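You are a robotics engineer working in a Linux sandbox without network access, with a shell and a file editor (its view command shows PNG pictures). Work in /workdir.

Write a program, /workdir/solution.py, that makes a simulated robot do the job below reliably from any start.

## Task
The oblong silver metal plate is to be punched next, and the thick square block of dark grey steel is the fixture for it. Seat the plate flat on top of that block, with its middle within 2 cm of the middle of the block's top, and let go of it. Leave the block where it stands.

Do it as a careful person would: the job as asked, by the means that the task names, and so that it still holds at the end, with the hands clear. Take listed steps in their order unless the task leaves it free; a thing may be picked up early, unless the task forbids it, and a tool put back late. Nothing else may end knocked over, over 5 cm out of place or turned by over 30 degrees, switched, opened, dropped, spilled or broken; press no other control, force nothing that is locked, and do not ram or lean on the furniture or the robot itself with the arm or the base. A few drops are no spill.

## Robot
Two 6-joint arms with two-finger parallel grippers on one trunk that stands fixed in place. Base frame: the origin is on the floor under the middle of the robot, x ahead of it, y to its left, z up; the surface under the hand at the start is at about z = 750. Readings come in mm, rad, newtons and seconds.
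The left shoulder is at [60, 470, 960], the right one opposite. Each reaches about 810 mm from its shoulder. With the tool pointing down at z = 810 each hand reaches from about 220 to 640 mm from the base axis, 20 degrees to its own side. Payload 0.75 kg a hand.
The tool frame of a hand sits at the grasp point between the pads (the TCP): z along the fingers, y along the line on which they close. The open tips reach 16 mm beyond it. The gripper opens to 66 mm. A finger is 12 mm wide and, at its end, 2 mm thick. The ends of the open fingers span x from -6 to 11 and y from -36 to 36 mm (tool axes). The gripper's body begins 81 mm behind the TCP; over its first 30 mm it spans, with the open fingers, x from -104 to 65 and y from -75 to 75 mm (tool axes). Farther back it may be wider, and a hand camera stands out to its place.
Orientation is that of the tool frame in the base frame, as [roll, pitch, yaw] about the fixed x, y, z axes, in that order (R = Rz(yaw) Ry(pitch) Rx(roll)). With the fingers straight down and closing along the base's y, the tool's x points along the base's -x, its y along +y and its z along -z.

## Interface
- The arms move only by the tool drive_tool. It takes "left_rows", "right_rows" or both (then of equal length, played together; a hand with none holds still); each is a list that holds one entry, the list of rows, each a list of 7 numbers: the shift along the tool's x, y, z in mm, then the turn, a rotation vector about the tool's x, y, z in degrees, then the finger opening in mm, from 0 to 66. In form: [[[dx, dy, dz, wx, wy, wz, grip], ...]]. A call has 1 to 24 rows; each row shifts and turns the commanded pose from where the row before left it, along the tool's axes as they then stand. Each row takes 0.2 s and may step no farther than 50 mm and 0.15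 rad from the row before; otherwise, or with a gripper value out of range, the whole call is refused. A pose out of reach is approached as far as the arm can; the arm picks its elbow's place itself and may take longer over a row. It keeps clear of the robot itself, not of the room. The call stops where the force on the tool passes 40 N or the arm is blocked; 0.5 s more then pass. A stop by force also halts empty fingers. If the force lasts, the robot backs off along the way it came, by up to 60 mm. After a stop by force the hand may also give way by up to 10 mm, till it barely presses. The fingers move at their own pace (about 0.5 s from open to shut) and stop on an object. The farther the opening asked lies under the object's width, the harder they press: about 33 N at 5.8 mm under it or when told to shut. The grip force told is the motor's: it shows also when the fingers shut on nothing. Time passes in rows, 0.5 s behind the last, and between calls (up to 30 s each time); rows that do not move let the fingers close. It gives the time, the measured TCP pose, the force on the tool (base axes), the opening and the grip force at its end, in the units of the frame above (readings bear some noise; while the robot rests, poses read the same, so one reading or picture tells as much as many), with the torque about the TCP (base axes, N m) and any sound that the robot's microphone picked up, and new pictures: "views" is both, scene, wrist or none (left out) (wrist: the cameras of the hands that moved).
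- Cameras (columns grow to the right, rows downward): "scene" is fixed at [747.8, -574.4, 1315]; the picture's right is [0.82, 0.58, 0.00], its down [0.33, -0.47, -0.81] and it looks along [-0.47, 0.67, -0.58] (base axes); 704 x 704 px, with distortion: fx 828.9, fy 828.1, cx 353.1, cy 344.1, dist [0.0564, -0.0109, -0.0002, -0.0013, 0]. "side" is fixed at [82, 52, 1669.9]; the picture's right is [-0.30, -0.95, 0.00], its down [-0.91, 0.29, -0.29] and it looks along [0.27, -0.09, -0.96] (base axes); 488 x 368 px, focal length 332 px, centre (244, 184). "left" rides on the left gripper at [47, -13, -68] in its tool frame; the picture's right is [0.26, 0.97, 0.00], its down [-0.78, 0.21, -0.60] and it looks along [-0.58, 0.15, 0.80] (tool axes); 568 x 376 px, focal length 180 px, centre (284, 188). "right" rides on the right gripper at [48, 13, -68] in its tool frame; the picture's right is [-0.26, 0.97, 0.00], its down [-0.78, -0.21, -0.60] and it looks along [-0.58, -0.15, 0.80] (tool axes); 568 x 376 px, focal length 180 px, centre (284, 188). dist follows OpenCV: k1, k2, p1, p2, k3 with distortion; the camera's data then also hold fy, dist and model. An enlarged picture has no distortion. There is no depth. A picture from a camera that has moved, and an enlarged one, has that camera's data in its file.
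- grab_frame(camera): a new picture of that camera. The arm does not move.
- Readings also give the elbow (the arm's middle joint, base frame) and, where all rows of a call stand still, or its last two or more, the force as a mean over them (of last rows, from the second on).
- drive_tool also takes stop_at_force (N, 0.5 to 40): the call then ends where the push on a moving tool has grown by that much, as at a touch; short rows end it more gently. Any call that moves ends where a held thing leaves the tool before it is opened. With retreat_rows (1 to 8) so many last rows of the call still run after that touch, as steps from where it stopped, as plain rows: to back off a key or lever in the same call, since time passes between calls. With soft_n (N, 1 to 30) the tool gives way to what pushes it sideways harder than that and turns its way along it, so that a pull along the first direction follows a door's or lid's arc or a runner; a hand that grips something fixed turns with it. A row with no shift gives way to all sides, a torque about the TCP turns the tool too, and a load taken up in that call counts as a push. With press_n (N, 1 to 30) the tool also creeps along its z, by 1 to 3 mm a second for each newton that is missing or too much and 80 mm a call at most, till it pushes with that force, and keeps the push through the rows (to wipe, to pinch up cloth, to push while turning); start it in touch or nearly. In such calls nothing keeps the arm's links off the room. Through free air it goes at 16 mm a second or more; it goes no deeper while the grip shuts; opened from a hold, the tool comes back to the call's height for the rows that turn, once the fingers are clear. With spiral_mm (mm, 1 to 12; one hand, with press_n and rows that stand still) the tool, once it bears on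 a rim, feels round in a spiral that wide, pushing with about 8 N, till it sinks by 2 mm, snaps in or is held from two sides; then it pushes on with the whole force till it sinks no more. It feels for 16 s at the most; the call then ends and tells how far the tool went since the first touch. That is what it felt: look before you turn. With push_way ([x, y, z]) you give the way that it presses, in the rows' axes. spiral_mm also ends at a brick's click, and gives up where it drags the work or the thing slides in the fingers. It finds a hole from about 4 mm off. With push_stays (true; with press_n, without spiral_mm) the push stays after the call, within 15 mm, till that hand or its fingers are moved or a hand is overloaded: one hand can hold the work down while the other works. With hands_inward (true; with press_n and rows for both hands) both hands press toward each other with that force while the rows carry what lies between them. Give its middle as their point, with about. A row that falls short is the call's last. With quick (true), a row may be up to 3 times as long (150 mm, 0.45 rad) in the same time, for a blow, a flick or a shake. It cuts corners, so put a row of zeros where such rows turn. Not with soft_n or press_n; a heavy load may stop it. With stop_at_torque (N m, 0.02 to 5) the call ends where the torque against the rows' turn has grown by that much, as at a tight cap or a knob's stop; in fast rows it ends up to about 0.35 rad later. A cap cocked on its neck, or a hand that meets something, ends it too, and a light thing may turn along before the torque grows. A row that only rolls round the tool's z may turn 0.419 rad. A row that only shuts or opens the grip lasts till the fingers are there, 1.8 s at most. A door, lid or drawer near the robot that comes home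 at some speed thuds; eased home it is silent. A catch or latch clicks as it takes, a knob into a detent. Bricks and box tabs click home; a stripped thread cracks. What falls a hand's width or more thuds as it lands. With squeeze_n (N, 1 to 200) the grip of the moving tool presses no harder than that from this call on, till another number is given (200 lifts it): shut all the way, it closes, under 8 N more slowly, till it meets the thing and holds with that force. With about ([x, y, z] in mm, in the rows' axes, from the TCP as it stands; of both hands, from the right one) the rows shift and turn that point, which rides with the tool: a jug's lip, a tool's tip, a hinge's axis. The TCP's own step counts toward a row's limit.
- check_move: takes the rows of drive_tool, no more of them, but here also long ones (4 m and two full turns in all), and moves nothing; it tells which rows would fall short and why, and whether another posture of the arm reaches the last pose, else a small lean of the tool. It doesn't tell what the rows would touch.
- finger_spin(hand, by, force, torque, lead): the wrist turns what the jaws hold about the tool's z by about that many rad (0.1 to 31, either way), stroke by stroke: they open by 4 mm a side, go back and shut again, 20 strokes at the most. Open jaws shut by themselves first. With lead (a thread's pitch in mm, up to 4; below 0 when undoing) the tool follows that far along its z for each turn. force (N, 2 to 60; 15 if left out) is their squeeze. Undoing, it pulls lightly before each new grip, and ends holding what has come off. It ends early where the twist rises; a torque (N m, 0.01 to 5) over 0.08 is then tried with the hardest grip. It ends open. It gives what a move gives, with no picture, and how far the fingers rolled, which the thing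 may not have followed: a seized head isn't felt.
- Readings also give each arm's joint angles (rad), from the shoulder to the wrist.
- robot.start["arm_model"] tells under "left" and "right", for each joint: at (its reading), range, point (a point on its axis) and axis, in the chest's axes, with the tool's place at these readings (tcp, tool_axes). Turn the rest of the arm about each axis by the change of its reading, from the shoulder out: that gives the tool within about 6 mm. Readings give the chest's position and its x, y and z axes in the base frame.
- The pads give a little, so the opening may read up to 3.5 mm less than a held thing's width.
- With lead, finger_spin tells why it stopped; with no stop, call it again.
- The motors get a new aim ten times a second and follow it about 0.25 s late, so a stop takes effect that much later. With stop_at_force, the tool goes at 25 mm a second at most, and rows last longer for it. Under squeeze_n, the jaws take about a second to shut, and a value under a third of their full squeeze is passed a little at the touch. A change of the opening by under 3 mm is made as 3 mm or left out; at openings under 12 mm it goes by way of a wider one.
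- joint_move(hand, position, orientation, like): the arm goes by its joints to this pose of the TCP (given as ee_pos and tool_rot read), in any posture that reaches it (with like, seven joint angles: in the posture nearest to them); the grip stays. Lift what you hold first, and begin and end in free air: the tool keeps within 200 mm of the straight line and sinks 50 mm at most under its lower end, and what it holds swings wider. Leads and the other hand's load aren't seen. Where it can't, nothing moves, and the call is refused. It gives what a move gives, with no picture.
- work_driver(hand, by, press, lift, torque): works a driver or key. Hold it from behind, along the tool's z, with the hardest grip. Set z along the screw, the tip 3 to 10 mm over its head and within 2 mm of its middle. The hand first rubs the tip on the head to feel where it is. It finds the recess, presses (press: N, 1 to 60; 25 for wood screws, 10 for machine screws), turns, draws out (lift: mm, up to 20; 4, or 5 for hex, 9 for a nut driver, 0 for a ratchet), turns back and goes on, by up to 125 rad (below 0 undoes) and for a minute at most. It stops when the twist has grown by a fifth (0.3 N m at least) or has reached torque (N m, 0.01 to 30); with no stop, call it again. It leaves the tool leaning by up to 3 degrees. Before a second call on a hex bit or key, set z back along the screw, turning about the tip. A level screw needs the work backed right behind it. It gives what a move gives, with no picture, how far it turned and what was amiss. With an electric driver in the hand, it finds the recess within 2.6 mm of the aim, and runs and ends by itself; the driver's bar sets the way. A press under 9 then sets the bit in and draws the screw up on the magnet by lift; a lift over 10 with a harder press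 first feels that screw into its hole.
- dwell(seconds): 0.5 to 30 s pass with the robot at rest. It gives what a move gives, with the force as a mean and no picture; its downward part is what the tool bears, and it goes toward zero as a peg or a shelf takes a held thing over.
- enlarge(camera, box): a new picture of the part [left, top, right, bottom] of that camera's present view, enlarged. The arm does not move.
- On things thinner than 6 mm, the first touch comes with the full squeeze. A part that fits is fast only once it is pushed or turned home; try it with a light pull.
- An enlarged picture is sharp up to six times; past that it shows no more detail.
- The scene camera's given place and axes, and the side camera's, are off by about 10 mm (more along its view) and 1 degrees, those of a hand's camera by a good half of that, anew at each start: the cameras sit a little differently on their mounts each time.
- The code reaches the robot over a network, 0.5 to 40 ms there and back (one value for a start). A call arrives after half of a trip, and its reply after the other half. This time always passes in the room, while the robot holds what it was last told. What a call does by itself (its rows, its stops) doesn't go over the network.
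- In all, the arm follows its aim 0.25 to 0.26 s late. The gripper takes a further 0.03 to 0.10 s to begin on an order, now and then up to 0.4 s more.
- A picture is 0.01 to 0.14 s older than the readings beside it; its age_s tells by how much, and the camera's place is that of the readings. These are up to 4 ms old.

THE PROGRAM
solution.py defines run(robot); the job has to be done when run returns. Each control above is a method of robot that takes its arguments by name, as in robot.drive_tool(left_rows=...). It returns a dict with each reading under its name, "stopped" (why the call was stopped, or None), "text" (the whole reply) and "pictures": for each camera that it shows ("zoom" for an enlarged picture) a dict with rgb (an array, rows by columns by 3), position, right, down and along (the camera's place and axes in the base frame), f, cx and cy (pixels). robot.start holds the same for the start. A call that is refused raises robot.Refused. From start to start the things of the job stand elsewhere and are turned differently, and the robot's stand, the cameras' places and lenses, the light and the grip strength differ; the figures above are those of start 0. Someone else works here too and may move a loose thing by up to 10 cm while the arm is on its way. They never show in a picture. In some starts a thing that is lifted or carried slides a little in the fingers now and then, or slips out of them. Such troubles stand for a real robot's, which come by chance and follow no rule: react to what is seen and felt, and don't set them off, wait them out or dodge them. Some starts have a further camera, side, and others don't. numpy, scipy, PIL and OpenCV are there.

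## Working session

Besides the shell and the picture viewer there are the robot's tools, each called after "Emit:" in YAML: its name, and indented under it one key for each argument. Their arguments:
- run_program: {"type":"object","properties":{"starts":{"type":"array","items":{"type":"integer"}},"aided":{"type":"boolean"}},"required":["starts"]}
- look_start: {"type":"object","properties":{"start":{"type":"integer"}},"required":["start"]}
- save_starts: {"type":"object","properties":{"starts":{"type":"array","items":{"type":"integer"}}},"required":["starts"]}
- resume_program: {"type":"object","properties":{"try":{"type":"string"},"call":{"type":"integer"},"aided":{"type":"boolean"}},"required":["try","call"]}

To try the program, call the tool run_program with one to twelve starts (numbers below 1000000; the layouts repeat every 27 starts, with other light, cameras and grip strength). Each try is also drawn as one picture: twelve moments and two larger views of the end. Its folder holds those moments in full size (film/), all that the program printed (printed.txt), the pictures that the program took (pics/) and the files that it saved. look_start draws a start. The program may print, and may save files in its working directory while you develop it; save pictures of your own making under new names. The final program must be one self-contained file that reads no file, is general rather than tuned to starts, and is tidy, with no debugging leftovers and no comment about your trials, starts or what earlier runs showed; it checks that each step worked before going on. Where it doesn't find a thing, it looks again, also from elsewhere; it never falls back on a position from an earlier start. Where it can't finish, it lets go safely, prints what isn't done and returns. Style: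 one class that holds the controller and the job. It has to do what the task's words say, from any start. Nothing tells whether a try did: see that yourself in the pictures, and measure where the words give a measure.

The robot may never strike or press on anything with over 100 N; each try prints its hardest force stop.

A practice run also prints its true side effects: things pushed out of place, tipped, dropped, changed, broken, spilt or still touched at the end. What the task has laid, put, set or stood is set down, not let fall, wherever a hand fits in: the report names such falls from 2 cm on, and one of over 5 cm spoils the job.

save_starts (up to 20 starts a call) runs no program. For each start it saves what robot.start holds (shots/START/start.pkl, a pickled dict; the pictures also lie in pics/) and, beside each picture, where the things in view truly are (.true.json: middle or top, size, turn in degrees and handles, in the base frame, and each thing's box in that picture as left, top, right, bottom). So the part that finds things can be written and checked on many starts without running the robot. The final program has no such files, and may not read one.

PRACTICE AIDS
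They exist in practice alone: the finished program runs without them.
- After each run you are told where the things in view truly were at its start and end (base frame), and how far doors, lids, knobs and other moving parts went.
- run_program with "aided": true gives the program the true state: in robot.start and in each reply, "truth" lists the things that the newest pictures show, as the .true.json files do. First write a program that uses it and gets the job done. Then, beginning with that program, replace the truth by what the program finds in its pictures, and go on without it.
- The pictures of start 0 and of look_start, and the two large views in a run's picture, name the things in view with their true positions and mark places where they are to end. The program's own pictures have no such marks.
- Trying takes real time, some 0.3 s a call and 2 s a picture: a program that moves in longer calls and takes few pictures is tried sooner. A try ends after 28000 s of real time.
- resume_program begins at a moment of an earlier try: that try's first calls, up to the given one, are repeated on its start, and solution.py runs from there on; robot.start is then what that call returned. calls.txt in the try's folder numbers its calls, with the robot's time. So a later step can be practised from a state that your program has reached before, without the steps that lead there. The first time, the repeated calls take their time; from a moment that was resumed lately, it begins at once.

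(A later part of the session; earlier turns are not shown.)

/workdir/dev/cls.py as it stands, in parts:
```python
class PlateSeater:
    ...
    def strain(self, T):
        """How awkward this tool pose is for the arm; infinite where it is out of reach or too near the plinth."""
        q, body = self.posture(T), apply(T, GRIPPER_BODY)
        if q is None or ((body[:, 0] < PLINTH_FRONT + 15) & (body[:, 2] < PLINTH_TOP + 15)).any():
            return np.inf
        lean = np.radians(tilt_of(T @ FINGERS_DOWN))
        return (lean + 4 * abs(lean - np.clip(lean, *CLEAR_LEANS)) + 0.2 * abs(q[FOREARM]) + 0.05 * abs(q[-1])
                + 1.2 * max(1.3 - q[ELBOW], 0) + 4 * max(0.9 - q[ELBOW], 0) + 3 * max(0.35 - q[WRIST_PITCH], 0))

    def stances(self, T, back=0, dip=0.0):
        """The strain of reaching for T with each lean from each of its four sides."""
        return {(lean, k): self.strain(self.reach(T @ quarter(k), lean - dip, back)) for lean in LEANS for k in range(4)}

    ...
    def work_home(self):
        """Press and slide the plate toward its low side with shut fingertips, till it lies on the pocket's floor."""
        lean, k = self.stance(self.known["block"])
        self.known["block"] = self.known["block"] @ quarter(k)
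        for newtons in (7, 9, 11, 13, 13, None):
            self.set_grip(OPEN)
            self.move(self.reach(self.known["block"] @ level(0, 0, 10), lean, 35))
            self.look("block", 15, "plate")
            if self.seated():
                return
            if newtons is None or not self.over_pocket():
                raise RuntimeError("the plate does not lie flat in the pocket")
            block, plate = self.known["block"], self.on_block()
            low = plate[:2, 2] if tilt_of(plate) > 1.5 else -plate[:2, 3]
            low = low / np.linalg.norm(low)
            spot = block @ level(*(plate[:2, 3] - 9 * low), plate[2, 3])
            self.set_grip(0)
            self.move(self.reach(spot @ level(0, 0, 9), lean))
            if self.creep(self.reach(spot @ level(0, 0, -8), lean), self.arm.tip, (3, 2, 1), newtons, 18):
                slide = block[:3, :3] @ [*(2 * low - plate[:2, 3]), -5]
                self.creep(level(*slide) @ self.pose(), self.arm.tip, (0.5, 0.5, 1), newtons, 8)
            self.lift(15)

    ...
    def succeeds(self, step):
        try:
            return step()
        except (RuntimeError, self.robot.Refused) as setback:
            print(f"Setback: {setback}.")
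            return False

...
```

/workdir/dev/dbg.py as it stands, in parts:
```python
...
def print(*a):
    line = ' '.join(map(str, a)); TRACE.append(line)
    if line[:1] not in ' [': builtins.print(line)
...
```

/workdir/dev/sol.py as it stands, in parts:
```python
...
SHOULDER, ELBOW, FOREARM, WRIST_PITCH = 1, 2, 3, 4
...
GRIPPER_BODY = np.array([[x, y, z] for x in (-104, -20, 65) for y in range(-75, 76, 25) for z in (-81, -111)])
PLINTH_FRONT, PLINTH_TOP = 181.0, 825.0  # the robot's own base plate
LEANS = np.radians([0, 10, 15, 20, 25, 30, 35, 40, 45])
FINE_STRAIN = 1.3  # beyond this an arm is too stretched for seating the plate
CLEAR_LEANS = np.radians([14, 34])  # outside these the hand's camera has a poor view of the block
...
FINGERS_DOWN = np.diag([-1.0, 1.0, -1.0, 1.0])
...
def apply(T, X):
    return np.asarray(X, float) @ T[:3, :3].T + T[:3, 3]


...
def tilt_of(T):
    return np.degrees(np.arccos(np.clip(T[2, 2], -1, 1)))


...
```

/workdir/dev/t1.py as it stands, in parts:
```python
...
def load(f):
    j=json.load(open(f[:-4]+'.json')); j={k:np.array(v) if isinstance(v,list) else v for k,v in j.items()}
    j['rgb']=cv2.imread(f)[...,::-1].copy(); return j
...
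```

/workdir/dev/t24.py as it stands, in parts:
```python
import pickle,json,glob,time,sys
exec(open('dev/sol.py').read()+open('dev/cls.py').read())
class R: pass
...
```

```bash
cd /workdir && grep -v "^  move" runs/016_start15/trace.txt | cut -c1-200 | grep -v "^    free" | tail -75
```

```text
  see#11 right plate P [ 585.2 -104.3  757.6] [139.1  -2.1  -0.7] TRUE [583.0, -98.0, 753.0] 143.0 0 B [242.0, 86.0] -53.0
  fingers [ 6.2 -0.8 -4.2] 0.61 singles [ 6.2 -0.8 -4. ] 0.48 [ 6.2 -0.6 -4.8] 0.78 [ 6.2 -0.6 -4.4] 0.58
[11 19s] == pick right
  grip 56.0 55.9 0.1
  see#14 right plate P [ 586.2 -103.9  758.2] [139.1  -2.2  -0.7] TRUE [583.0, -98.0, 753.0] 143.0 0 B [242.0, 86.0] -53.0
  see#16 right plate P [ 585.3 -104.3  758.1] [139.1  -2.2  -0.7] TRUE [583.0, -98.0, 753.0] 143.0 0 B [242.0, 86.0] -53.0
  see#18 right plate P [ 584.8 -105.5  757.8] [138.9  -2.2  -0.5] TRUE [583.0, -98.0, 753.0] 143.0 0 B [242.0, 86.0] -53.0
  creep 6 False left [-1.6  0.3 -1.2] [-0.   0.3 -0.2] F [-2.5, -0.7, 4.9]
  creep 6 True left [ 0.4  0.6 -5.7] [ 0.  -0.2  0.1] F [-8.0, -5.9, 11.0]
  grip 0 39.5 26.9
  see#33 right plate P [594.4 -99.4 788.2] [137.8  -1.3  -2.7] tip [-4.  -0.  -2.7] TRUE [593.0, -92.0, 761.0] 142.0 14 B [242.0, 86.0] -53.0
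[33 38s] == carry right
Setback: the arm was stopped: stopped in row 1 (right hand): the held thing left the tool; the commanded pose is now the measured one.
[35 40s] == inspect block right
  see#38 right block B [239.2  79.6 768.2] [33.3  0.9  1.5] TRUE [594.0, -93.0, 753.0] 141.0 0 B [242.0, 86.0] -53.0
[38 46s] == inspect plate right
  see#41 right plate P [595.3 -99.3 757.5] [137.6  -2.2  -0.7] TRUE [594.0, -93.0, 753.0] 141.0 0 B [242.0, 86.0] -53.0
  fingers [ 6.2 -0.6 -4.4] 0.67 singles [ 6.2 -0.6 -4.8] 0.78 [ 6.2 -0.6 -4.4] 0.58 [ 6.2 -0.6 -4.4] 0.77 [ 6.2 -0.6 -4.4] 0.57
[41 51s] == pick right
  grip 56.0 55.9 0.1
  see#44 right plate P [596.  -99.  758.3] [137.6  -2.2  -0.6] TRUE [594.0, -93.0, 753.0] 141.0 0 B [242.0, 86.0] -53.0
  see#46 right plate P [595.4 -99.1 758. ] [137.6  -2.2  -0.7] TRUE [594.0, -93.0, 753.0] 141.0 0 B [242.0, 86.0] -53.0
  see#48 right plate P [ 594.8 -100.1  757.8] [137.6  -2.2  -0.6] TRUE [594.0, -93.0, 753.0] 141.0 0 B [242.0, 86.0] -53.0
  creep 6 False left [-0.5 -0.4 -1.7] [ 0.   0.2 -0. ] F [-10.9, -5.6, 4.9]
  creep 12 False left [-0.4  0.6 -6.2] [-0.  -0.   0.1] F [-14.6, -8.9, 6.8]
  grip 0 39.5 26.7
  see#69 right plate P [599.7 -93.4 787.5] [137.6  -1.3  -2.7] tip [-3.1  0.2 -3.6] TRUE [598.0, -86.0, 783.0] 141.0 2 B [242.0, 86.0] -53.0
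[69 74s] == carry right
  see#71 right block B [249.3  83.1 773.7] [123.2  -2.4   1.6] rel [-9.6  5.4 21.3] [-0.1  7.7 -0.9] tip [-3.1  0.2 -3.6] TRUE [244.0, 74.0, 789.0] -143.0 7 B [242.0, 86.0] -53.0
[71 78s] == lower right
  see#73 right block B [249.1  83.4 773.6] [123.   -2.3   1.3] rel [-6.2 -0.6 17.3] [0.5 6.2 0.2] tip [-3.1  0.1 -3.6] TRUE [247.0, 81.0, 785.0] -143.0 5 B [242.0, 86.0] -53.0
  creep 7 False left [-0.2  0.5  0.7] [-0.1  0.1  0.1] F [-5.4, -11.7, 2.9]
  see#81 right block B [249.   83.4 773.1] [122.8  -1.1   1. ] rel [-3.4 -2.3 10. ] [0.1 4.8 0.3] tip [-3.1  0.2 -3.6] TRUE [246.0, 84.0, 778.0] -143.0 5 B [242.0, 86.0] -53.0
  creep 2 False left [ 0.2 -0.3 -0.2] [-0.6 -0.4 -0.3] F [0.9, 0.7, 2.8]
  see#84 right block B [249.1  83.3 773.3] [122.8  -2.1   1.1] rel [-2.5 -1.7  8.8] [ 0.2  6.3 -0.1] tip [-3.1  0.2 -3.6] TRUE [245.0, 84.0, 777.0] -143.0 6 B [242.0, 86.0] -53.0
  creep 14 True left [-1.6  0.2 -4.2] [-0.3  0.1 -0. ] F [-3.9, -4.8, 8.0]
  see#99 right block B [249.2  83.4 773. ] [122.8  -1.1   1.1] rel [-0.1 -2.   4.6] [-0.1  1.1 -0.4] tip [-3.   0.2 -3.6] TRUE [244.0, 87.0, 772.0] -143.0 1 B [242.0, 86.0] -53.0
  grip 48.0 48.3 0.1
[101 99s] == work_home right
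  see#104 right block B [240.2  80.3 769.4] [33.2  1.   1.5] rel [1.9 0.2 4.3] [ 0.  -3.7 -3.4] TRUE [243.0, 87.0, 772.0] -143.0 5 B [242.0, 86.0] -53.0
  grip 0 0.0 20.8
  creep 18 True left [-0.8 -1.  -8.9] [-0.2  0.1  0. ] F [-1.2, -6.4, 10.3]
  creep 8 True left [-3.   1.2 -5. ] [ 0.  -0.1 -0.1] F [4.2, 11.9, 11.6]
  see#136 right block B [240.2  80.2 769.7] [33.2  1.   1.5] rel [1.9 0.2 3.2] [-0.1 -3.8 -0.2] TRUE [243.0, 87.0, 771.0] -143.0 4 B [242.0, 86.0] -53.0
  grip 0 0.0 20.6
  creep 18 True left [-0.9 -0.8 -9.9] [-0.2  0.2 -0.2] F [1.2, 8.9, 13.7]
  creep 8 True left [-2.8  1.1 -5.2] [ 0.4 -0.2  0.3] F [-1.7, -6.9, 11.7]
  see#168 right block B [239.5  80.5 769.8] [33.2  1.2  1.6] rel [2.2 0.1 3. ] [-0.1 -4.  -0.2] TRUE [244.0, 87.0, 771.0] -143.0 4 B [242.0, 86.0] -53.0
  grip 0 0.0 21.8
  creep 18 True left [ -1.9  -0.9 -10.1] [-0.6  0.3 -0.1] F [2.9, 6.2, 11.4]
  creep 8 True left [-3.9  0.2 -4.9] [ 0.1 -0.1  0.1] F [1.2, 4.0, 11.4]
  see#200 right block B [239.   80.6 770. ] [33.4  1.6  1.8] rel [ 3.5 -0.1  2.6] [-0.2 -4.3 -0.4] TRUE [245.0, 88.0, 771.0] -143.0 4 B [242.0, 86.0] -53.0
  grip 0 0.0 21.5
  creep 18 True left [ -1.8  -0.1 -10.6] [-0.4  0.4 -0.1] F [-2.0, -9.6, 14.0]
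  creep 8 True left [-5.8  0.3 -4.7] [ 0.1 -0.1 -0. ] F [-0.4, -7.8, 12.7]
  see#232 right block B [239.3  80.5 769.8] [33.3  1.3  1.5] rel [5.1 0.1 3. ] [-0.1 -4.2 -0.2] TRUE [246.0, 89.0, 771.0] -143.0 4 B [242.0, 86.0] -53.0
  grip 0 0.0 20.9
  creep 18 True left [ -1.8   0.2 -10.5] [-0.2  0.3 -0.1] F [3.1, 5.7, 13.8]
  creep 8 True left [-7.2  0.  -4.8] [-0.  0.  0.] F [3.2, 2.5, 14.8]
  see#264 right block B [239.5  80.4 769.9] [33.2  1.4  1.5] rel [ 5.2 -0.   3. ] [-0.1 -4.3 -0.1] TRUE [246.0, 89.0, 771.0] -143.0 4 B [242.0, 86.0] -53.0
Setback: the plate does not lie flat in the pocket.
[267 242s] == inspect plate left
  see#270 left plate P [246.5 110.4 778.8] [-142.6    2.6   -3.2] TRUE [246.0, 89.0, 771.0] -143.0 4 B [242.0, 86.0] -53.0
[270 247s] == inspect block left
  see#273 left block B [240.7 107.9 775.5] [37.3  1.9  3.2] rel [ 5.  -0.5  2.4] [ 0.1 -4.5 -0.1] TRUE [246.0, 89.0, 771.0] -143.0 4 B [242.0, 86.0] -53.0
  fingers [  6.4   2.2 -11.2] 0.64 singles [  6.4   2.2 -11. ] 0.56 [  6.4   2.  -11.4] 0.69 [  6.2   2.  -11.2] 0.67
[273 248s] == work_home left
  see#275 left block B [246.3 107.  776.2] [-52.4   2.6  -1.7] rel [0.2 4.6 3.3] [0.2 0.3 4.7] TRUE [246.0, 89.0, 771.0] -143.0 4 B [242.0, 86.0] -53.0
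  grip 0 0.0 21.5
  creep 14 True left [ -2.2   0.  -11.5] [ 0.1  0.1 -0.1] F [10.9, -10.9, 14.4]
  creep 8 True left [ 2.7  1.  -3. ] [-0.1 -0.3  0.2] F [2.7, 4.0, 21.3]
  see#303 left block B [246.5 107.  776.2] [-52.2   2.6  -1.5] rel [ 0.2 -0.4  1.9] [0.1 0.3 0.5] TRUE [242.0, 86.0, 770.0] -143.0 0 B [242.0, 86.0] -53.0
[303 275s] == withdraw left
The plate is seated in the block.
calls 305 time 281.1
```

```bash
cd /workdir && sed -n '/== lower/,$p' runs/016_start25/trace.txt | grep -v "^  move" | cut -c1-300; grep -B3 -A6 Setback runs/016_start12/trace.txt | cut -c1-200
```

```text
[36 43s] == lower right
  see#38 right block B [398.6  77.4 764.8] [88.4  0.4 -4.4] rel [-1.9 -4.1 16.5] [-0.   5.5 -0.7] tip [-2.9  0.5 -2.1] TRUE [403.0, 65.0, 785.0] 177.0 4 B [399.0, 68.0] 177.0
    free 4.5 steps -1.9/-2.4/5.1 -1.5/-0.9/3.8 -1.9/-2.7/5.3
  creep 3 False left [ 0.2 -0.3 -0.9] [-0.5  0.3 -0. ] F [3.4, 3.8, 5.4]
  see#42 right block B [398.1  77.6 764.8] [88.7  0.4 -3.9] rel [-2.2 -2.2 10.9] [-0.4  5.6 -0.8] tip [-2.9  0.5 -2.1] TRUE [401.0, 65.0, 779.0] 177.0 4 B [399.0, 68.0] 177.0
    free 4.5 steps -1.4/-1.3/5.8
  creep 1 False left [ 1.   0.2 -1.1] [-0.5  0.9  0.3] F [4.4, 4.4, 5.9]
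  see#44 right block B [398.2  77.5 764.9] [88.7  0.4 -3.9] rel [-2.2 -2.2  9.3] [-0.4  5.6 -0.8] tip [-2.9  0.5 -2.2] TRUE [401.0, 65.0, 777.0] 177.0 4 B [399.0, 68.0] 177.0
    free 4.5 steps -1.4/-3.9/4.9 -1.7/-1.0/6.8 -1.1/0.1/7.2 -0.9/-0.1/8.8 0.0/0.0/9.3 0.0/0.0/8.0 -0.5/-0.2/5.4 -1.3/0.1/5.0 -1.4/-0.1/6.5 -1.0/-0.6/7.2 -0.8/-0.0/7.7 -0.7/0.0/8.3 -0.5/0.1/8.8 0.1/0.0/7.0
  creep 14 True left [-0.1  2.3 -4.3] [-0.4  0.2  0.5] F [-2.6, -7.4, 7.0]
  see#59 right block B [398.5  78.2 765. ] [88.4  0.3 -3.7] rel [-0.9 -3.8  3.9] [ 0.   2.  -0.7] tip [-2.9  0.5 -2.2] TRUE [403.0, 67.0, 772.0] 177.0 1 B [400.0, 68.0] 177.0
  grip 47.0 47.6 1.0
[61 62s] == work_home right
  see#64 right block B [398.6  77.  763.6] [88.3  2.3 -3.5] rel [-1.2 -4.3  4.3] [-0.  -0.2 -0.4] TRUE [402.0, 67.0, 772.0] 177.0 0 B [398.0, 68.0] 177.0
  grip 0 0.0 26.3
    free 4.5 steps -2.0/-1.9/4.3 -2.0/-1.5/4.6 -2.0/-0.2/4.8 -2.0/-0.8/3.9 -2.0/-1.0/5.3 -2.0/-3.1/3.9 -2.0/-3.9/5.6 -2.0/-1.8/5.6 -2.0/0.0/6.3 -2.0/-0.2/7.2 -1.7/-0.1/5.5 -1.9/-0.0/7.1 -1.8/-0.1/7.9 -1.5/-0.1/8.2 -1.4/0.2/8.8 -1.2/-0.0/7.7 -1.6/0.0/7.9 -1.5/0.0/9.7
  creep 18 True left [ -0.4   0.4 -10.1] [-0.1  0.  -0.1] F [10.1, 13.9, 9.9]
    free 4.5 steps -1.0/0.0/9.9 -0.9/-0.1/10.5 -0.8/0.1/10.6 -0.7/-0.1/12.0 -0.0/-0.0/12.5 -0.0/0.0/11.2 -0.6/0.0/11.9 0.0/-1.1/11.8
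  creep 8 True left [-0.2  0.7 -4.2] [ 0.3 -0.4 -0.1] F [-1.6, -7.2, 11.7]
  see#96 right block B [399.5  76.8 763.3] [88.5  1.3 -3.5] rel [-0.3  0.7  3.4] [ 0.2  4.  -0.2] TRUE [397.0, 68.0, 771.0] 178.0 3 B [398.0, 68.0] 177.0
  grip 0 0.0 26.1
    free 4.9 steps -2.0/-0.8/4.9 -2.0/-1.3/3.8 -2.0/-1.3/4.1 -2.0/-2.7/3.8 -2.0/-0.4/4.2 -2.0/-5.1/5.1 -2.0/0.2/5.6 -2.0/-1.0/4.6 -2.0/-0.2/3.5 -2.0/-1.2/2.9 -2.0/-0.5/4.3 -2.0/-0.2/7.2 -2.0/-0.1/9.0 -2.0/0.0/8.0 -2.0/-0.1/11.1 -1.3/0.0/12.2 -1.0/-0.1/10.8 -1.4/0.1/11.5
  creep 18 True left [ -1.4   0.1 -11.4] [-0.3  0.1  0. ] F [-13.0, -15.5, 11.4]
    free 4.9 steps -1.3/-0.1/13.9 -0.5/0.1/14.9 -0.0/-0.1/15.6 -0.0/0.0/15.1
  creep 4 True left [ 0.2  0.5 -4.9] [-0.3  0.2 -0.1] F [-3.1, -4.1, 15.1]
  see#124 right block B [398.5  77.2 763.4] [88.3  2.2 -3.5] rel [ 0.1 -0.1  3. ] [ 0.2  3.1 -0.2] TRUE [398.0, 68.0, 771.0] 177.0 3 B [398.0, 68.0] 177.0
  grip 0 0.0 25.8
    free 5.7 steps -2.0/-2.0/5.1 -2.0/0.1/6.0 -2.0/0.0/5.0 -2.0/-3.9/4.1 -2.0/-3.3/4.1 -2.0/-0.3/4.6 -2.0/-0.8/5.1 -2.0/-2.5/5.9 -2.0/-1.3/5.7 -2.0/0.1/6.0 -2.0/-0.2/7.3 -2.0/-0.1/8.3 -2.0/-0.0/8.6 -2.0/0.0/9.7 -1.9/-0.1/10.7 -1.9/-0.1/9.3 -1.9/-0.0/10.7 -1.9/-0.0/10.0
  creep 18 False left [ -1.7   1.4 -11.5] [-0.4  0.1  0.2] F [-1.4, -3.9, 10.0]
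  see#148 right block B [399.1  76.8 763.7] [88.3  1.4 -4.1] rel [ 0.1 -0.   3.2] [0.1 3.9 0.4] TRUE [398.0, 68.0, 771.0] 177.0 3 B [398.0, 68.0] 177.0
  grip 0 0.0 25.1
    free 5.8 steps -2.0/-1.4/5.4 -2.0/-0.8/3.9 -2.0/0.0/5.1 -2.0/-3.9/3.6 -2.0/-1.8/4.8 -2.0/-1.7/4.9 -2.0/-1.2/5.6 -2.0/-2.5/5.3 -2.0/-0.4/5.4 -2.0/-0.4/5.8 -2.0/-0.1/8.0 -2.0/0.0/9.8 -1.9/-0.1/8.0 -2.0/0.0/9.7 -1.9/-0.1/10.0 -1.9/-0.0/11.2 -1.9/-0.1/11.3 -1.9/-0.0/12.2
  creep 18 False left [ -1.    1.  -11.3] [-0.2 -0.  -0. ] F [-1.6, -2.8, 12.2]
  see#172 right block B [398.7  77.3 763.8] [88.3  2.2 -3.5] rel [-0.3  0.7  3. ] [-0.   3.1 -0.2] TRUE [397.0, 68.0, 771.0] 177.0 3 B [398.0, 68.0] 177.0
  grip 0 0.0 26.0
    free 4.5 steps -2.0/-0.3/4.1 -2.0/0.3/4.6 -2.0/-3.2/4.3 -2.0/-3.1/4.8 -2.0/-1.6/4.4 -2.0/-0.4/4.9 -2.0/-2.1/5.1 -2.0/-4.6/4.5 -2.0/0.0/5.4 -2.0/0.3/5.6 -2.0/-0.4/6.4 -2.0/-0.1/7.4 -2.0/-0.1/7.2 -2.0/-0.2/8.0 -2.0/-0.1/10.4 -2.0/0.0/11.9 -2.0/-0.0/12.6 -1.9/-0.0/12.9
  creep 18 True left [ -1.2   0.8 -11. ] [-0.2  0.3  0.1] F [0.9, -0.1, 12.9]
    free 4.5 steps -1.9/0.0/17.1 -0.7/-0.1/17.8 -0.0/-1.5/16.3 -0.9/-0.1/17.8
  creep 4 True left [-0.4 -0.1 -3.4] [-0.6  0.5 -0.1] F [-7.4, -13.0, 17.8]
  see#200 right block B [398.9  77.2 763.3] [88.4  1.2 -3.7] rel [0.2 0.4 2.1] [-0.1  0.7 -0. ] TRUE [398.0, 68.0, 770.0] 177.0 0 B [398.0, 68.0] 177.0
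[200 178s] == withdraw right
The plate is seated in the block.
calls 203 time 186.2
  grip 0 39.5 30.5
  see#34 right plate P [ 602.7 -184.1  783.1] [144.4   3.4  -0.8] tip [-2.7  0.4 -2.6] TRUE [595.0, -195.0, 788.0] 143.0 3 B [294.0, 79.0] -30.0
[34 40s] == carry right
Setback: the arm was stopped: stopped in row 7 (right hand): the held thing left the tool; the commanded pose is now the measured one.
[37 45s] == inspect block right
  move [280.  54. 886.] lean 20 miss [ 0.8 -2.9 -9.3] [-1.3 -0.4 -0.2] push -7.4 F [-1.1, -0.5, -7.6]
  see#40 right block B [304.2  87.9 763.5] [60.5 -0.3 -1.9] TRUE [546.0, -157.0, 753.0] 143.0 0 B [294.0, 79.0] -30.0
[40 49s] == inspect plate right
  move [ 488. -128.  875.] lean 15 miss [-1.7  3.8  2.8] [1.1 0.5 0.5] push 3.7 F [-15.8, -11.3, -0.6]
  see#43 right plate P [ 555.5 -152.7  748. ] [143.6   2.1   1.7] TRUE [546.0, -157.0, 753.0] 143.0 0 B [294.0, 79.0] -30.0
```

```bash
cd /workdir && python3 - <<'E'
import pickle, numpy as np
np.set_printoptions(precision=1, suppress=True, linewidth=200)
S=pickle.load(open('runs/016_start15/sends.pkl','rb'))
for s in S:
    if 170<=s['n']<=198 or 252<=s['n']<=263: print(s['n'], (s['T']@[11.2,-.6,11.6,1])[:3], s['F'], ((s['sent']-s['q'])*1000).round(), ((s['sent']-s['a0'])*1000).round(1), (s['q']*1000).round())
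E
grep -A3 "see#168" runs/016_start15/trace.txt | cut -c1-200
```

```text
170 [247.6  89.4 790.7] [-6.0, -20.4, 2.5] [ -4.  35. -13.  -6.   5.  -0.] [ -10.5  132.8 -104.4   33.2   -8.4  -45.6] [1302.  845. 1140. -239.  884.  852.]
171 [248.3  88.9 788.9] [-6.2, -21.0, 2.4] [-1. 11.  4. -1. -8.  1.] [-0.6  3.3 -0.3 -4.8  5.7  2.6] [1301.  853. 1131. -239.  894.  850.]
172 [248.9  87.6 787. ] [-3.3, -9.6, 3.8] [-1. 10.  7. -3. -9.  5.] [-0.1  2.9  0.9 -3.9  3.3  2.5] [1300.  857. 1129. -241.  899.  848.]
173 [249.9  87.6 787.3] [-2.2, -9.8, 3.7] [-0. 13.  7. -1. -7.  7.] [ 0.3  2.9  1.2 -2.9 -0.2  3.2] [1300.  856. 1130. -246.  896.  850.]
174 [250.   85.7 784.1] [-3.2, -12.8, 4.8] [  1.  10.   9.   0. -11.   5.] [ 0.7  2.7  1.2 -0.7  0.6  3.3] [1299.  861. 1129. -248.  901.  855.]
175 [250.1  85.2 782.4] [-2.2, -10.9, 4.9] [  2.  10.  10.   2. -16.   2.] [ 0.9  3.3  0.8  0.2 -4.9  0.7] [1300.  865. 1129. -250.  901.  859.]
176 [250.2  85.6 780.5] [-2.2, -12.1, 4.1] [  3.  10.  11.   3. -19.  -0.] [ 1.   3.3  1.   0.3 -6.3 -0.5] [1299.  868. 1129. -250.  897.  860.]
177 [249.9  85.9 778.8] [-3.1, -11.5, 4.9] [  4.  10.  12.   2. -21.  -1.] [ 1.   3.1  1.3  0.5 -5.8 -1.3] [1300.  871. 1129. -249.  894.  860.]
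178 [249.8  85.8 776.4] [-3.0, -11.5, 4.5] [  4.   8.  14.   3. -23.  -0.] [ 0.9  3.1  1.3 -0.5 -5.  -0.1] [1300.  876. 1128. -250.  890.  859.]
179 [249.6  86.2 775. ] [-3.4, -14.2, 6.0] [  5.   9.  16.   2. -25.   0.] [ 0.7  3.1  1.3 -0.  -5.3  1. ] [1300.  879. 1128. -250.  887.  860.]
180 [249.9  87.8 775.1] [-0.1, -2.3, 6.7] [  5.  11.  18.   2. -22.   2.] [ 0.5  2.9  1.5 -0.3 -4.6  0.3] [1300.  880. 1127. -250.  880.  859.]
181 [250.1  88.3 774.9] [2.9, 7.7, 9.0] [  6.  14.  18.   2. -17.   3.] [ 0.7  2.5  1.7 -0.9  0.2  2.1] [1300.  880. 1129. -251.  874.  859.]
182 [250.2  88.4 774.6] [2.4, 1.8, 10.1] [  6.  16.  18.   6. -13.   5.] [0.6 2.4 1.7 0.  1.7 1.4] [1301.  879. 1130. -255.  872.  859.]
183 [250.3  88.3 774.6] [4.1, 12.8, 11.7] [  5.  18.  19.  12. -10.   4.] [0.4 2.4 1.4 1.4 2.5 2.7] [1302.  880. 1131. -259.  872.  862.]
184 [250.4  88.4 774.6] [5.2, 15.2, 11.4] [ 6. 22. 17. 14. -2.  6.] [0.  2.  1.3 3.  2.8 1.2] [1301.  878. 1134. -259.  867.  862.]
185 [250.4  88.3 774.6] [0.6, -4.5, 10.8] [ 6. 25. 17. 18.  1.  2.] [0.  2.2 1.  3.4 3.1 1.1] [1301.  877. 1135. -258.  867.  867.]
186 [250.2  88.2 774.7] [-0.4, -9.5, 10.0] [ 6. 27. 19. 20.  2.  2.] [ 0.2  2.3  1.   2.7  2.9 -1. ] [1301.  878. 1134. -258.  869.  866.]
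187 [250.1  88.1 774.7] [3.0, 6.9, 12.0] [ 6. 29. 20. 21.  4.  1.] [ 0.2  2.5  1.1  2.2  2.2 -0.6] [1301.  878. 1134. -257.  869.  866.]
188 [250.1  88.1 774.6] [2.9, 6.2, 11.4] [ 7. 31. 21. 23.  7.  0.] [ 0.2  2.   0.8  2.2  2.8 -0.8] [1301.  878. 1134. -257.  869.  866.]
189 [250.   88.1 774.6] [2.9, 4.6, 9.8] [ 8. 32. 24. 25.  8.  2.] [2.1 1.3 3.  1.1 1.2 1.5] [1301.  878. 1134. -257.  869.  866.]
190 [250.   88.  774.6] [3.0, 4.9, 11.1] [11. 34. 27. 26.  9.  4.] [2.1 1.6 3.1 1.1 0.8 1.6] [1301.  878. 1134. -257.  869.  866.]
191 [250.   88.  774.6] [2.4, 4.1, 12.1] [13. 36. 29. 27. 10.  5.] [2.1 1.4 3.  1.1 1.  1.6] [1301.  877. 1135. -257.  869.  866.]
192 [249.9  88.  774.6] [3.1, 2.6, 12.9] [15. 37. 31. 27. 12.  6.] [2.1 0.9 2.9 1.2 1.6 1.4] [1301.  877. 1136. -256.  869.  866.]
193 [249.9  88.  774.6] [2.3, 4.8, 12.3] [17. 38. 34. 28. 14.  7.] [2.3 0.4 3.1 0.5 2.  1.2] [1301.  877. 1136. -256.  869.  866.]
194 [249.9  87.9 774.6] [2.6, 4.8, 11.7] [20. 38. 37. 28. 15.  9.] [2.3 0.7 3.2 0.5 1.5 1.3] [1301.  877. 1136. -256.  869.  866.]
195 [249.8  87.9 774.6] [1.9, 3.5, 13.2] [22. 39. 41. 29. 16. 10.] [2.3 1.  3.2 0.5 1.  1.5] [1301.  877. 1136. -256.  869.  866.]
196 [249.8  87.9 774.6] [1.2, 4.0, 11.4] [24. 40. 44. 29. 18. 11.] [2.3 0.2 3.1 0.6 2.1 1.2] [1301.  877. 1136. -256.  869.  866.]
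197 [262.9  93.9 792. ] [-0.2, 2.3, -6.9] [ 18. -19.  12.   2.  12.  15.] [-24.1 -80.  -43.6 -29.3 -18.1 -11.3] [1283.  855. 1124. -258.  857.  851.]
198 [264.   95.6 794.4] [-1.1, 0.8, -7.7] [ 19. -17.  16.   4.  14.  17.] [0. 0. 0. 0. 0. 0.] [1283.  854. 1120. -260.  855.  849.]
252 [252.7  88.8 775. ] [3.1, 5.7, 13.8] [ 9. 35. 18. 26. -9. -6.] [0.6 1.7 1.  2.7 0.3 0.2] [1297.  887. 1114. -253.  887.  855.]
253 [252.7  88.9 775. ] [2.7, 4.5, 15.1] [11. 36. 21. 28. -8. -4.] [2.1 1.  3.  1.2 1.6 1.4] [1297.  887. 1113. -253.  887.  855.]
254 [252.7  88.9 775. ] [2.6, 4.3, 14.2] [13. 37. 23. 29. -4. -3.] [2.  0.4 2.9 1.2 2.6 1.1] [1297.  887. 1114. -253.  886.  855.]
255 [252.7  88.9 775. ] [3.1, 5.3, 14.7] [15. 37. 26. 30. -2. -2.] [2.  0.8 3.  1.2 2.  1.2] [1297.  887. 1114. -253.  886.  855.]
256 [252.7  88.9 775. ] [3.3, 2.9, 14.5] [17. 38. 29. 31.  0. -1.] [2.  0.6 2.9 1.2 2.3 1.2] [1297.  887. 1114. -253.  886.  855.]
257 [252.7  88.9 775. ] [2.7, 3.9, 14.6] [19. 39. 32. 33.  3.  0.] [2.  0.6 2.9 1.2 2.2 1.2] [1297.  887. 1115. -254.  885.  855.]
258 [252.7  88.9 775. ] [2.9, 3.8, 14.1] [21. 40. 34. 34.  5.  1.] [1.9 0.6 2.8 1.6 2.4 0.9] [1297.  887. 1115. -254.  885.  855.]
259 [252.7  88.9 775. ] [2.9, 4.4, 14.0] [23. 40. 37. 36.  8.  2.] [1.9 0.9 2.9 1.6 2.  1. ] [1297.  887. 1115. -254.  885.  855.]
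260 [252.7  88.9 775. ] [3.2, 2.5, 14.8] [25. 41. 40. 37.  9.  3.] [1.9 0.9 2.9 1.5 2.  1. ] [1297.  887. 1115. -254.  885.  855.]
261 [265.9  96.3 789.4] [2.3, 7.5, -6.7] [ 15. -29.  22.  13.  11.   7.] [-24.9 -81.5 -40.1 -37.3  -9.5  -3.3] [1283.  876. 1093. -267.  874.  848.]
262 [267.5  98.1 792.6] [2.7, 11.8, -6.7] [ 15. -27.  25.  18.  14.   7.] [0. 0. 0. 0. 0. 0.] [1282.  873. 1089. -272.  871.  848.]
263 [244.2  77.4 816. ] [6.0, 21.0, -6.4] [ 19. -17.  13.  25.  30.   7.] [  33.3 -106.2  121.1    3.    31.    32.6] [1312.  757. 1223. -275.  887.  881.]
  see#168 right block B [239.5  80.5 769.8] [33.2  1.2  1.6] rel [2.2 0.1 3. ] [-0.1 -4.  -0.2] TRUE [244.0, 87.0, 771.0] -143.0 4 B [242.0, 86.0] -53.0
  grip 0 0.0 21.8
  move [255.  90. 796.] lean 19 miss [-1.9  3.   9.3] [1.3 0.2 0.2] push 3.8 F [-6.0, -20.4, 2.5]
    free 4.5 steps -2.0/-1.9/3.7 -2.0/-1.9/4.4 -2.0/0.3/4.3 -2.0/-3.2/5.5 -2.0/-1.7/5.4 -2.0/-1.9/4.7 -2.0/-1.7/5.4 -2.0/-2.4/5.0 -2.0/-1.4/6.5 -2.0/0.1/6.8 -2.0/-0.2/8.7 -2.0/-0.2/10.0 -2.0/-0.0/11.3
```

```bash
cd /workdir && ls runs/016_start15 | head -20; sed -n 186,198p runs/016_start15/calls.txt | cut -c1-400
```

```text
calls.txt
film
film.png
log.pkl
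pics
printed.txt
sends.pkl
solution.py
trace.txt
186 171.7 s drive_tool
187 172.4 s drive_tool
188 173.1 s drive_tool
189 173.8 s drive_tool
190 174.5 s drive_tool
191 175.2 s drive_tool
192 175.9 s drive_tool
193 176.7 s drive_tool
194 177.3 s drive_tool
195 178.1 s drive_tool
196 178.8 s drive_tool
197 179.7 s drive_tool
198 181.0 s drive_tool
```

```bash
cd /workdir && cp solution.py dev/solution_016.py && cat > solution.py <<'E'
import numpy as np
from scipy.spatial.transform import Rotation
def run(robot):
    o = robot.start
    R = Rotation.from_euler('xyz', o['right_tool_rot']).as_matrix()
    d = R.T @ np.array([np.cos(np.radians(213)), np.sin(np.radians(213)), 0]) * 2
    print(robot.check_move(right_rows=[[[*d, 0, 0, 0, 0]] * 5])['text'])
    for i in range(8):
        o = robot.drive_tool(right_rows=[[[*d, 0, 0, 0, 0]]])
        print(o['text'] if i in (0, 7) else (o['right_ee_pos'], o['right_ft_force'], o['right_ft_torque'], o['stopped'], len(o['text'])))
E
```

```text
(no output)
```

Emit:
resume_program:
  try: "016_start15"
  call: 188

```text
start 15: the program ran to its end; ended at 179 s after 9 calls; force stops 0; side effects: plate blank is still touched; picture: runs/017_start15/film.png
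truly, at the start (base frame, mm): oblong blank backup plate middle [583.0, -98.0, 753.0], turned 143.0 degrees; punching block seat top [242.0, 86.0, 767.0], turned 37.0 degrees; steel punching block middle [242.0, 86.0, 760.0], turned -53.0 degrees; black touchscreen wallet middle [516.0, -187.0, 756.0], turned -169.0 degrees; round power plug middle [509.0, -285.0, 755.0], turned 90.0 degrees; red display wedge middle [444.0, -35.0, 759.0], turned 180.0 degrees; orange opening pick middle [527.0, -154.0, 751.0], turned 176.0 degrees; clear usb dongle middle [558.0, -127.0, 755.0], turned 68.0 degrees; handwritten note card middle [595.0, -179.0, 751.0], turned -176.0 degrees; laminated guide board middle [507.0, 280.0, 752.0], turned 180.0 degrees; round power lead middle [622.0, -331.0, 753.0]; wallet down key middle [670.0, -200.0, 766.0], slid to -0.0 (shut 0.0, open 1.0); wallet ok key middle [670.0, -189.0, 766.0], slid to -0.0 (shut 0.0, open 1.0); wallet on key middle [669.0, -179.0, 766.0], slid to -0.0 (shut 0.0, open 1.0); cased miner middle [640.0, 38.0, 772.0], turned -165.0 degrees; wallet up key middle [681.0, -199.0, 766.0], slid to -0.0 (shut 0.0, open 1.0)
truly, at the end (base frame, mm): oblong blank backup plate middle [243.0, 87.0, 771.0], turned -143.0 degrees; punching block seat top [242.0, 86.0, 767.0], turned 37.0 degrees; steel punching block middle [242.0, 86.0, 760.0], turned -53.0 degrees; red display wedge middle [444.0, -35.0, 759.0], turned 180.0 degrees; automatic centre punch middle [533.0, 545.0, 758.0], turned 180.0 degrees; laminated guide board middle [507.0, 280.0, 752.0], turned 180.0 degrees; spare washer middle [609.0, 584.0, 754.0], turned -95.0 degrees; grey plate tray middle [640.0, 485.0, 757.0], turned 180.0 degrees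; microfibre cloth middle [316.0, 719.0, 753.0], its own corners [[145.0, 883.0, 753.0], [154.0, 559.0, 754.0], [477.0, 562.0, 754.0], [468.0, 885.0, 755.0]], 100% lying open; yellow washer tray middle [640.0, 600.0, 757.0], turned 180.0 degrees; orange opening pick middle [527.0, -154.0, 751.0], turned 176.0 degrees; grey node computer middle [637.0, 292.0, 772.0], turned 178.0 degrees; clear usb dongle middle [558.0, -127.0, 755.0], turned 68.0 degrees; black touchscreen wallet middle [516.0, -187.0, 756.0], turned -169.0 degrees; cased miner middle [640.0, 38.0, 772.0], turned -165.0 degrees; cased miner fan middle [661.0, 44.0, 784.0], turned to 0.0 degrees (shut 0.0, open 360.0)
truly, parts that move: wallet down key slides from 0 (shut) to 1 (open) mm: -0 at the start, -0 to -0 on the way, -0 at the end; wallet ok key slides from 0 (shut) to 1 (open) mm: -0 at the start, -0 to -0 on the way, -0 at the end; wallet on key slides from 0 (shut) to 1 (open) mm: -0 at the start, -0 to -0 on the way, -0 at the end; wallet up key slides from 0 (shut) to 1 (open) mm: -0 at the start, -0 to -0 on the way, -0 at the end; wallet f key slides from 0 (shut) to 1 (open) mm: -0 at the start, -0 to -0 on the way, -0 at the end; wallet delete key slides from 0 (shut) to 1 (open) mm: -0 at the start, -0 to -0 on the way, -0 at the end; wallet e key slides from 0 (shut) to 1 (open) mm: -0 at the start, -0 to -0 on the way, -0 at the end; wallet zero key slides from 0 (shut) to 1 (open) mm: -0 at the start, -0 to -0 on the way, -0 at the end
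every row is in reach
time: 173.8
left_ee_pos: [397.6, 472.4, 997.5]
left_tool_rot: [-3.122, -0.009, 3.137]
left_ft_force: [0.5, -1.0, -0.4]
left_ft_torque: [-0.02, 0.04, 0.02]
left_opening: 66.1
left_finger_force: 0.0
left_joint angles: [-0.019, -0.042, 0.0, 1.831, 0.021, 1.363, -0.03]
left_elbow: [106.9, 471.1, 1261.8]
right_ee_pos: [255.5, 91.8, 789.2]
right_tool_rot: [3.107, 0.337, -2.573]
right_ft_force: [2.2, 4.8, 11.4]
right_ft_torque: [0.01, -0.12, 0.09]
right_opening: 0.0
right_finger_force: 21.2
right_joint angles: [1.3, 0.878, 0.0, 1.134, -0.257, 0.869, 0.866]
right_elbow: [132.1, -210.9, 1106.0]
right joints allow a turn about the tool's z of: [0.0, -0.349]
chest position: [0.0, 0.1, 959.9]
chest axes: [[1.0, 0.0, 0.0001], [0.0, 1.0, 0.0], [-0.0001, 0.0, 1.0]]
([255.5, 91.7, 789.2], [1.5, 5.0, 11.7], [-0.15, -0.1, 0.04], None, 761)
([255.5, 91.7, 789.2], [3.5, 4.8, 11.3], [-0.02, -0.12, 0.05], None, 761)
([255.4, 91.7, 789.2], [3.1, 4.7, 11.6], [0.01, -0.08, 0.04], None, 760)
([255.4, 91.7, 789.2], [2.4, 5.0, 12.8], [-0.03, -0.13, 0.11], None, 761)
([255.4, 91.6, 789.2], [2.6, 5.1, 12.4], [-0.09, -0.11, 0.06], None, 757)
([255.3, 91.6, 789.2], [1.2, 2.9, 12.5], [-0.03, -0.09, 0.05], None, 758)
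time: 178.8
left_ee_pos: [397.6, 472.4, 997.5]
left_tool_rot: [-3.122, -0.009, 3.137]
left_ft_force: [0.4, 0.1, 0.0]
left_ft_torque: [0.01, 0.01, -0.02]
left_opening: 66.1
left_finger_force: 0.0
left_joint angles: [-0.019, -0.042, 0.0, 1.831, 0.021, 1.363, -0.03]
left_elbow: [106.9, 471.1, 1261.8]
right_ee_pos: [255.3, 91.6, 789.2]
right_tool_rot: [3.107, 0.335, -2.573]
right_ft_force: [2.1, 4.4, 12.1]
right_ft_torque: [-0.01, -0.09, 0.1]
right_opening: 0.0
right_finger_force: 21.5
right_joint angles: [1.3, 0.876, 0.0, 1.136, -0.257, 0.869, 0.866]
right_elbow: [132.1, -210.9, 1106.0]
right joints allow a turn about the tool's z of: [0.0, -0.349]
chest position: [-0.1, 0.1, 959.9]
chest axes: [[1.0, 0.0, 0.0001], [0.0, 1.0, 0.0], [-0.0001, 0.0, 1.0]]
```

```bash
cd /workdir && cat > solution.py <<'E'
import numpy as np
from scipy.spatial.transform import Rotation
np.set_printoptions(precision=0, suppress=True)
def run(robot):
    o = robot.start
    R = Rotation.from_euler('xyz', o['right_tool_rot']).as_matrix()
    B = np.array([[x, y, z] for x in (-104, 65) for y in (-75, 75) for z in (-81, -111)]) @ R.T + o['right_ee_pos']
    print(B.tolist()[4:], (R @ [48, 13, -68] + o['right_ee_pos']))
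    for name, v in (('back', [-1, 0, 0]), ('down', [0, 0, -1]), ('fwd', [1, 0, 0])):
        d = R.T @ np.array(v) * 5
        print(name, robot.check_move(right_rows=[[[*d, 0, 0, 0, 0]] * 10])['text'][:700])
    d = R.T @ np.array([0, -1, 0]) * 3
    for i in range(5):
        o = robot.drive_tool(right_rows=[[[*d, 0, 0, 0, 0]]])
        print(o['right_ee_pos'], o['right_ft_force'], o['right_ft_torque'], o['stopped'])
E
```

```text
(no output)
```

Emit:
resume_program:
  try: "016_start15"
  call: 188

```text
start 15: the program ran to its end; ended at 177 s after 8 calls; force stops 0; side effects: plate blank is still touched; picture: runs/018_start15/film.png
truly, at the start (base frame, mm): oblong blank backup plate middle [583.0, -98.0, 753.0], turned 143.0 degrees; punching block seat top [242.0, 86.0, 767.0], turned 37.0 degrees; steel punching block middle [242.0, 86.0, 760.0], turned -53.0 degrees; black touchscreen wallet middle [516.0, -187.0, 756.0], turned -169.0 degrees; round power plug middle [509.0, -285.0, 755.0], turned 90.0 degrees; red display wedge middle [444.0, -35.0, 759.0], turned 180.0 degrees; orange opening pick middle [527.0, -154.0, 751.0], turned 176.0 degrees; clear usb dongle middle [558.0, -127.0, 755.0], turned 68.0 degrees; handwritten note card middle [595.0, -179.0, 751.0], turned -176.0 degrees; laminated guide board middle [507.0, 280.0, 752.0], turned 180.0 degrees; round power lead middle [622.0, -331.0, 753.0]; wallet down key middle [670.0, -200.0, 766.0], slid to -0.0 (shut 0.0, open 1.0); wallet ok key middle [670.0, -189.0, 766.0], slid to -0.0 (shut 0.0, open 1.0); wallet on key middle [669.0, -179.0, 766.0], slid to -0.0 (shut 0.0, open 1.0); cased miner middle [640.0, 38.0, 772.0], turned -165.0 degrees; wallet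 up key middle [681.0, -199.0, 766.0], slid to -0.0 (shut 0.0, open 1.0)
truly, at the end (base frame, mm): oblong blank backup plate middle [243.0, 86.0, 771.0], turned -143.0 degrees; punching block seat top [242.0, 86.0, 767.0], turned 37.0 degrees; steel punching block middle [242.0, 86.0, 760.0], turned -53.0 degrees; red display wedge middle [444.0, -35.0, 759.0], turned 180.0 degrees; centre punch tip middle [473.0, 545.0, 758.0], slid to -0.0 (shut 0.0, open 12.0); automatic centre punch middle [533.0, 545.0, 758.0], turned 180.0 degrees; laminated guide board middle [507.0, 280.0, 752.0], turned 180.0 degrees; spare washer middle [609.0, 584.0, 754.0], turned -95.0 degrees; grey plate tray middle [640.0, 485.0, 757.0], turned 180.0 degrees; spare washer middle [609.0, 616.0, 754.0], turned -146.0 degrees; microfibre cloth middle [316.0, 719.0, 753.0], its own corners [[145.0, 883.0, 753.0], [154.0, 559.0, 754.0], [477.0, 562.0, 754.0], [468.0, 885.0, 755.0]], 100% lying open; spare washer middle [640.0, 584.0, 754.0], turned -112.0 degrees; yellow washer tray middle [640.0, 600.0, 757.0], turned 180.0 degrees; orange opening pick middle [527.0, -154.0, 751.0], turned 176.0 degrees; spare washer middle [640.0, 616.0, 754.0], turned -163.0 degrees; grey node computer middle [637.0, 292.0, 772.0], turned 178.0 degrees
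truly, parts that move: wallet down key slides from 0 (shut) to 1 (open) mm: -0 at the start, -0 to -0 on the way, -0 at the end; wallet ok key slides from 0 (shut) to 1 (open) mm: -0 at the start, -0 to -0 on the way, -0 at the end; wallet on key slides from 0 (shut) to 1 (open) mm: -0 at the start, -0 to -0 on the way, -0 at the end; wallet up key slides from 0 (shut) to 1 (open) mm: -0 at the start, -0 to -0 on the way, -0 at the end; centre punch tip slides from 0 (shut) to 12 (open) mm: -0 at the start, -0 to -0 on the way, -0 at the end
[[223.9429180771418, -20.703586913506882, 841.6573359571801], [216.14764933489005, -26.915952127840328, 869.9529240175087], [141.77873549909486, 104.6960773239678, 846.5533864481362], [133.98346675684311, 98.48371210963435, 874.8489745084648]] [193.  64. 838.]
back right hand would fall short: row 1, 2, 3, 4, 5, 6, 7, 8, 9, 10 (row 1: the arm would meet the robot's body; short by 5.0 mm and 0.0 rad; no clear posture reaches the last pose from here)
down right hand would fall short: row 1, 2, 3, 4, 5, 6, 7, 8, 9, 10 (row 1: the arm would meet the robot's body; short by 5.0 mm and 0.0 rad; no clear posture reaches the last pose from here; it does with the tool turned by [0.052, 0.244, 0.052] rad about the base axes)
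fwd every row is in reach
[255.3, 91.4, 789.2] [6.0, 14.2, 11.2] [0.11, -0.22, 0.13] None
[254.3, 89.0, 789.3] [6.4, 22.4, 11.6] [-0.35, -0.1, 0.01] None
[253.3, 86.8, 789.4] [7.0, 23.0, 11.0] [-0.34, -0.07, -0.01] None
[252.3, 84.8, 789.3] [5.7, 23.0, 11.7] [-0.29, -0.01, -0.05] None
[251.1, 81.4, 789.3] [5.9, 22.9, 10.0] [-0.32, 0.0, -0.06] None
```

```bash
cd /workdir && python3 - <<'E'
s=open('dev/cls.py').read()
old=s[s.index("        q, body = self.posture(T), apply(T, GRIPPER_BODY)\n"):s.index("    def stances(")]
new='''        q, body = self.posture(T), apply(T, GRIPPER_BODY)
        room = body[body[:, 0] < PLINTH_FRONT + 15, 2].min(initial=np.inf) - PLINTH_TOP
        if q is None or room < 15:
            return np.inf
        lean = np.radians(tilt_of(T @ FINGERS_DOWN))
        posture = lean + 4 * abs(lean - np.clip(lean, *CLEAR_LEANS)) + 0.2 * abs(q[FOREARM]) + 0.05 * abs(q[-1])
        stretch = 1.2 * max(1.3 - q[ELBOW], 0) + 4 * max(0.9 - q[ELBOW], 0) + 3 * max(0.35 - q[WRIST_PITCH], 0)
        return posture + stretch + 0.025 * max(PRESSING_ROOM - room, 0)

'''
s=s.replace(old,new)
s=s.replace("self.arm.tip, (3, 2, 1), newtons, 18):","self.arm.tip, (3, 2, 1), newtons, 24):")
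s=s.replace("except (RuntimeError, self.robot.Refused) as setback:","except (RuntimeError, np.linalg.LinAlgError, cv2.error, self.robot.Refused) as setback:")
open('dev/cls.py','w').write(s)
s=open('dev/sol.py').read()
s=s.replace("LEANS = np.radians([0, 10","PRESSING_ROOM = 35.0  # needed over it, since a pressing hand is aimed well below where it is\nLEANS = np.radians([0, 10",1)
open('dev/sol.py','w').write(s)
E
cat dev/sol.py dev/cls.py dev/dbg.py > solution.py; cat dev/t24.py | head -40; python3 dev/t24.py 2>&1 | cut -c1-200 | head -40
```

```text
import pickle,json,glob,time,sys
exec(open('dev/sol.py').read()+open('dev/cls.py').read())
class R: pass
def plan(c):
    out=''
    for h in HANDS:
        g=c.grips(h); l,k=min(g,key=g.get); out+=f' {h[0]} {np.degrees(l):2.0f} {k} {g[l,k]:4.1f} |'
    return out
def one(s):
    r=R(); r.start=pickle.load(open(f'shots/{s}/start.pkl','rb'))
    th={t['name']:t for t in json.load(open(f'shots/{s}/pics/000_scene.true.json'))['things']}
    p=th['oblong blank backup plate']; b=th['steel punching block']
    P=level(*p['centre'][:2],751,np.radians(p['yaw'])); B=level(*b['centre'][:2],766,np.radians(b['yaw']))
    c=PlateSeater(r); c.known=dict(plate=P,block=B); t=time.time()
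    return f"{s:2d}"+plan(c)+f' {time.time()-t:.1f}s'
def two(a):
    r=R(); r.start=pickle.load(open(f'shots/8/start.pkl','rb')); c=PlateSeater(r)
    c.known=dict(plate=level(a[0],a[1],751,np.radians(a[2])),block=level(252,129,766,1.1))
    return str(a)+plan(c)
from multiprocessing import Pool
with Pool(2) as p:
    o=p.map(one,range(27)); print('\n'.join('   '.join(o[i:i+3]) for i in range(0,27,3)))
    o=p.map(two,[(x,y,w) for x in (205,250) for y in (-90,-30,50) for w in (0,45,90)]); print('\n'.join('   '.join(o[i:i+3]) for i in range(0,18,3)))
 0 l  0 0  inf | r 25 3  1.5 | 0.7s    1 l  0 0  inf | r 20 3  1.1 | 0.8s    2 l  0 0  inf | r 30 3  1.7 | 0.7s
 3 l  0 0  inf | r 30 3  3.4 | 0.7s    4 l  0 0  inf | r 30 3  1.7 | 0.8s    5 l  0 0  inf | r 30 3  1.6 | 0.8s
 6 l  0 0  inf | r 30 3  1.5 | 0.7s    7 l  0 0  inf | r 40 3  2.6 | 0.8s    8 l  0 0  inf | r 35 3  3.6 | 0.9s
 9 l  0 0  inf | r 25 3  1.3 | 0.7s   10 l  0 0  inf | r 30 3  1.6 | 0.8s   11 l  0 0  inf | r 20 3  1.1 | 0.7s
12 l  0 0  inf | r 20 3  1.4 | 0.7s   13 l  0 0  inf | r 30 3  3.4 | 0.8s   14 l  0 0  inf | r 30 3  1.7 | 0.8s
15 l  0 0  inf | r 25 3  1.6 | 0.8s   16 l  0 0  inf | r 20 3  1.1 | 0.7s   17 l 20 3  0.9 | r  0 0  inf | 0.6s
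18 l  0 0  inf | r 35 3  1.9 | 0.7s   19 l  0 0  inf | r 25 3  1.7 | 0.8s   20 l  0 0  inf | r 30 3  1.7 | 0.8s
21 l  0 0  inf | r 35 3  2.1 | 0.7s   22 l  0 0  inf | r 30 3  1.6 | 0.7s   23 l  0 0  inf | r 30 3  1.6 | 0.7s
24 l  0 0  inf | r 20 3  1.0 | 0.7s   25 l  0 0  inf | r 30 3  1.6 | 0.8s   26 l  0 0  inf | r 35 3  1.8 | 0.8s
(205, -90, 0) l  0 1  3.1 | r  0 1  3.8 |   (205, -90, 45) l  0 1  3.1 | r 15 1  3.1 |   (205, -90, 90) l  0 1  3.3 | r 15 1  2.9 |
(205, -30, 0) l  0 3  2.1 | r  0 1  3.8 |   (205, -30, 45) l  0 3  2.1 | r 15 1  3.1 |   (205, -30, 90) l 20 1  1.3 | r 15 1  2.9 |
(205, 50, 0) l  0 3  2.0 | r  0 1  4.0 |   (205, 50, 45) l 20 1  1.2 | r 15 1  3.1 |   (205, 50, 90) l 20 1  0.9 | r 10 1  3.5 |
(250, -90, 0) l  0 1  4.1 | r  0 1  3.8 |   (250, -90, 45) l  0 1  4.1 | r 15 1  2.9 |   (250, -90, 90) l  0 1  4.4 | r 15 1  2.9 |
(250, -30, 0) l  0 3  2.2 | r  0 1  3.8 |   (250, -30, 45) l  0 3  2.2 | r 15 1  2.9 |   (250, -30, 90) l 15 1  1.8 | r 15 1  3.0 |
(250, 50, 0) l  0 3  2.0 | r  0 1  4.2 |   (250, 50, 45) l 20 2  3.9 | r  0 0  7.2 |   (250, 50, 90) l  0 2  5.0 | r  0 0  7.2 |
```

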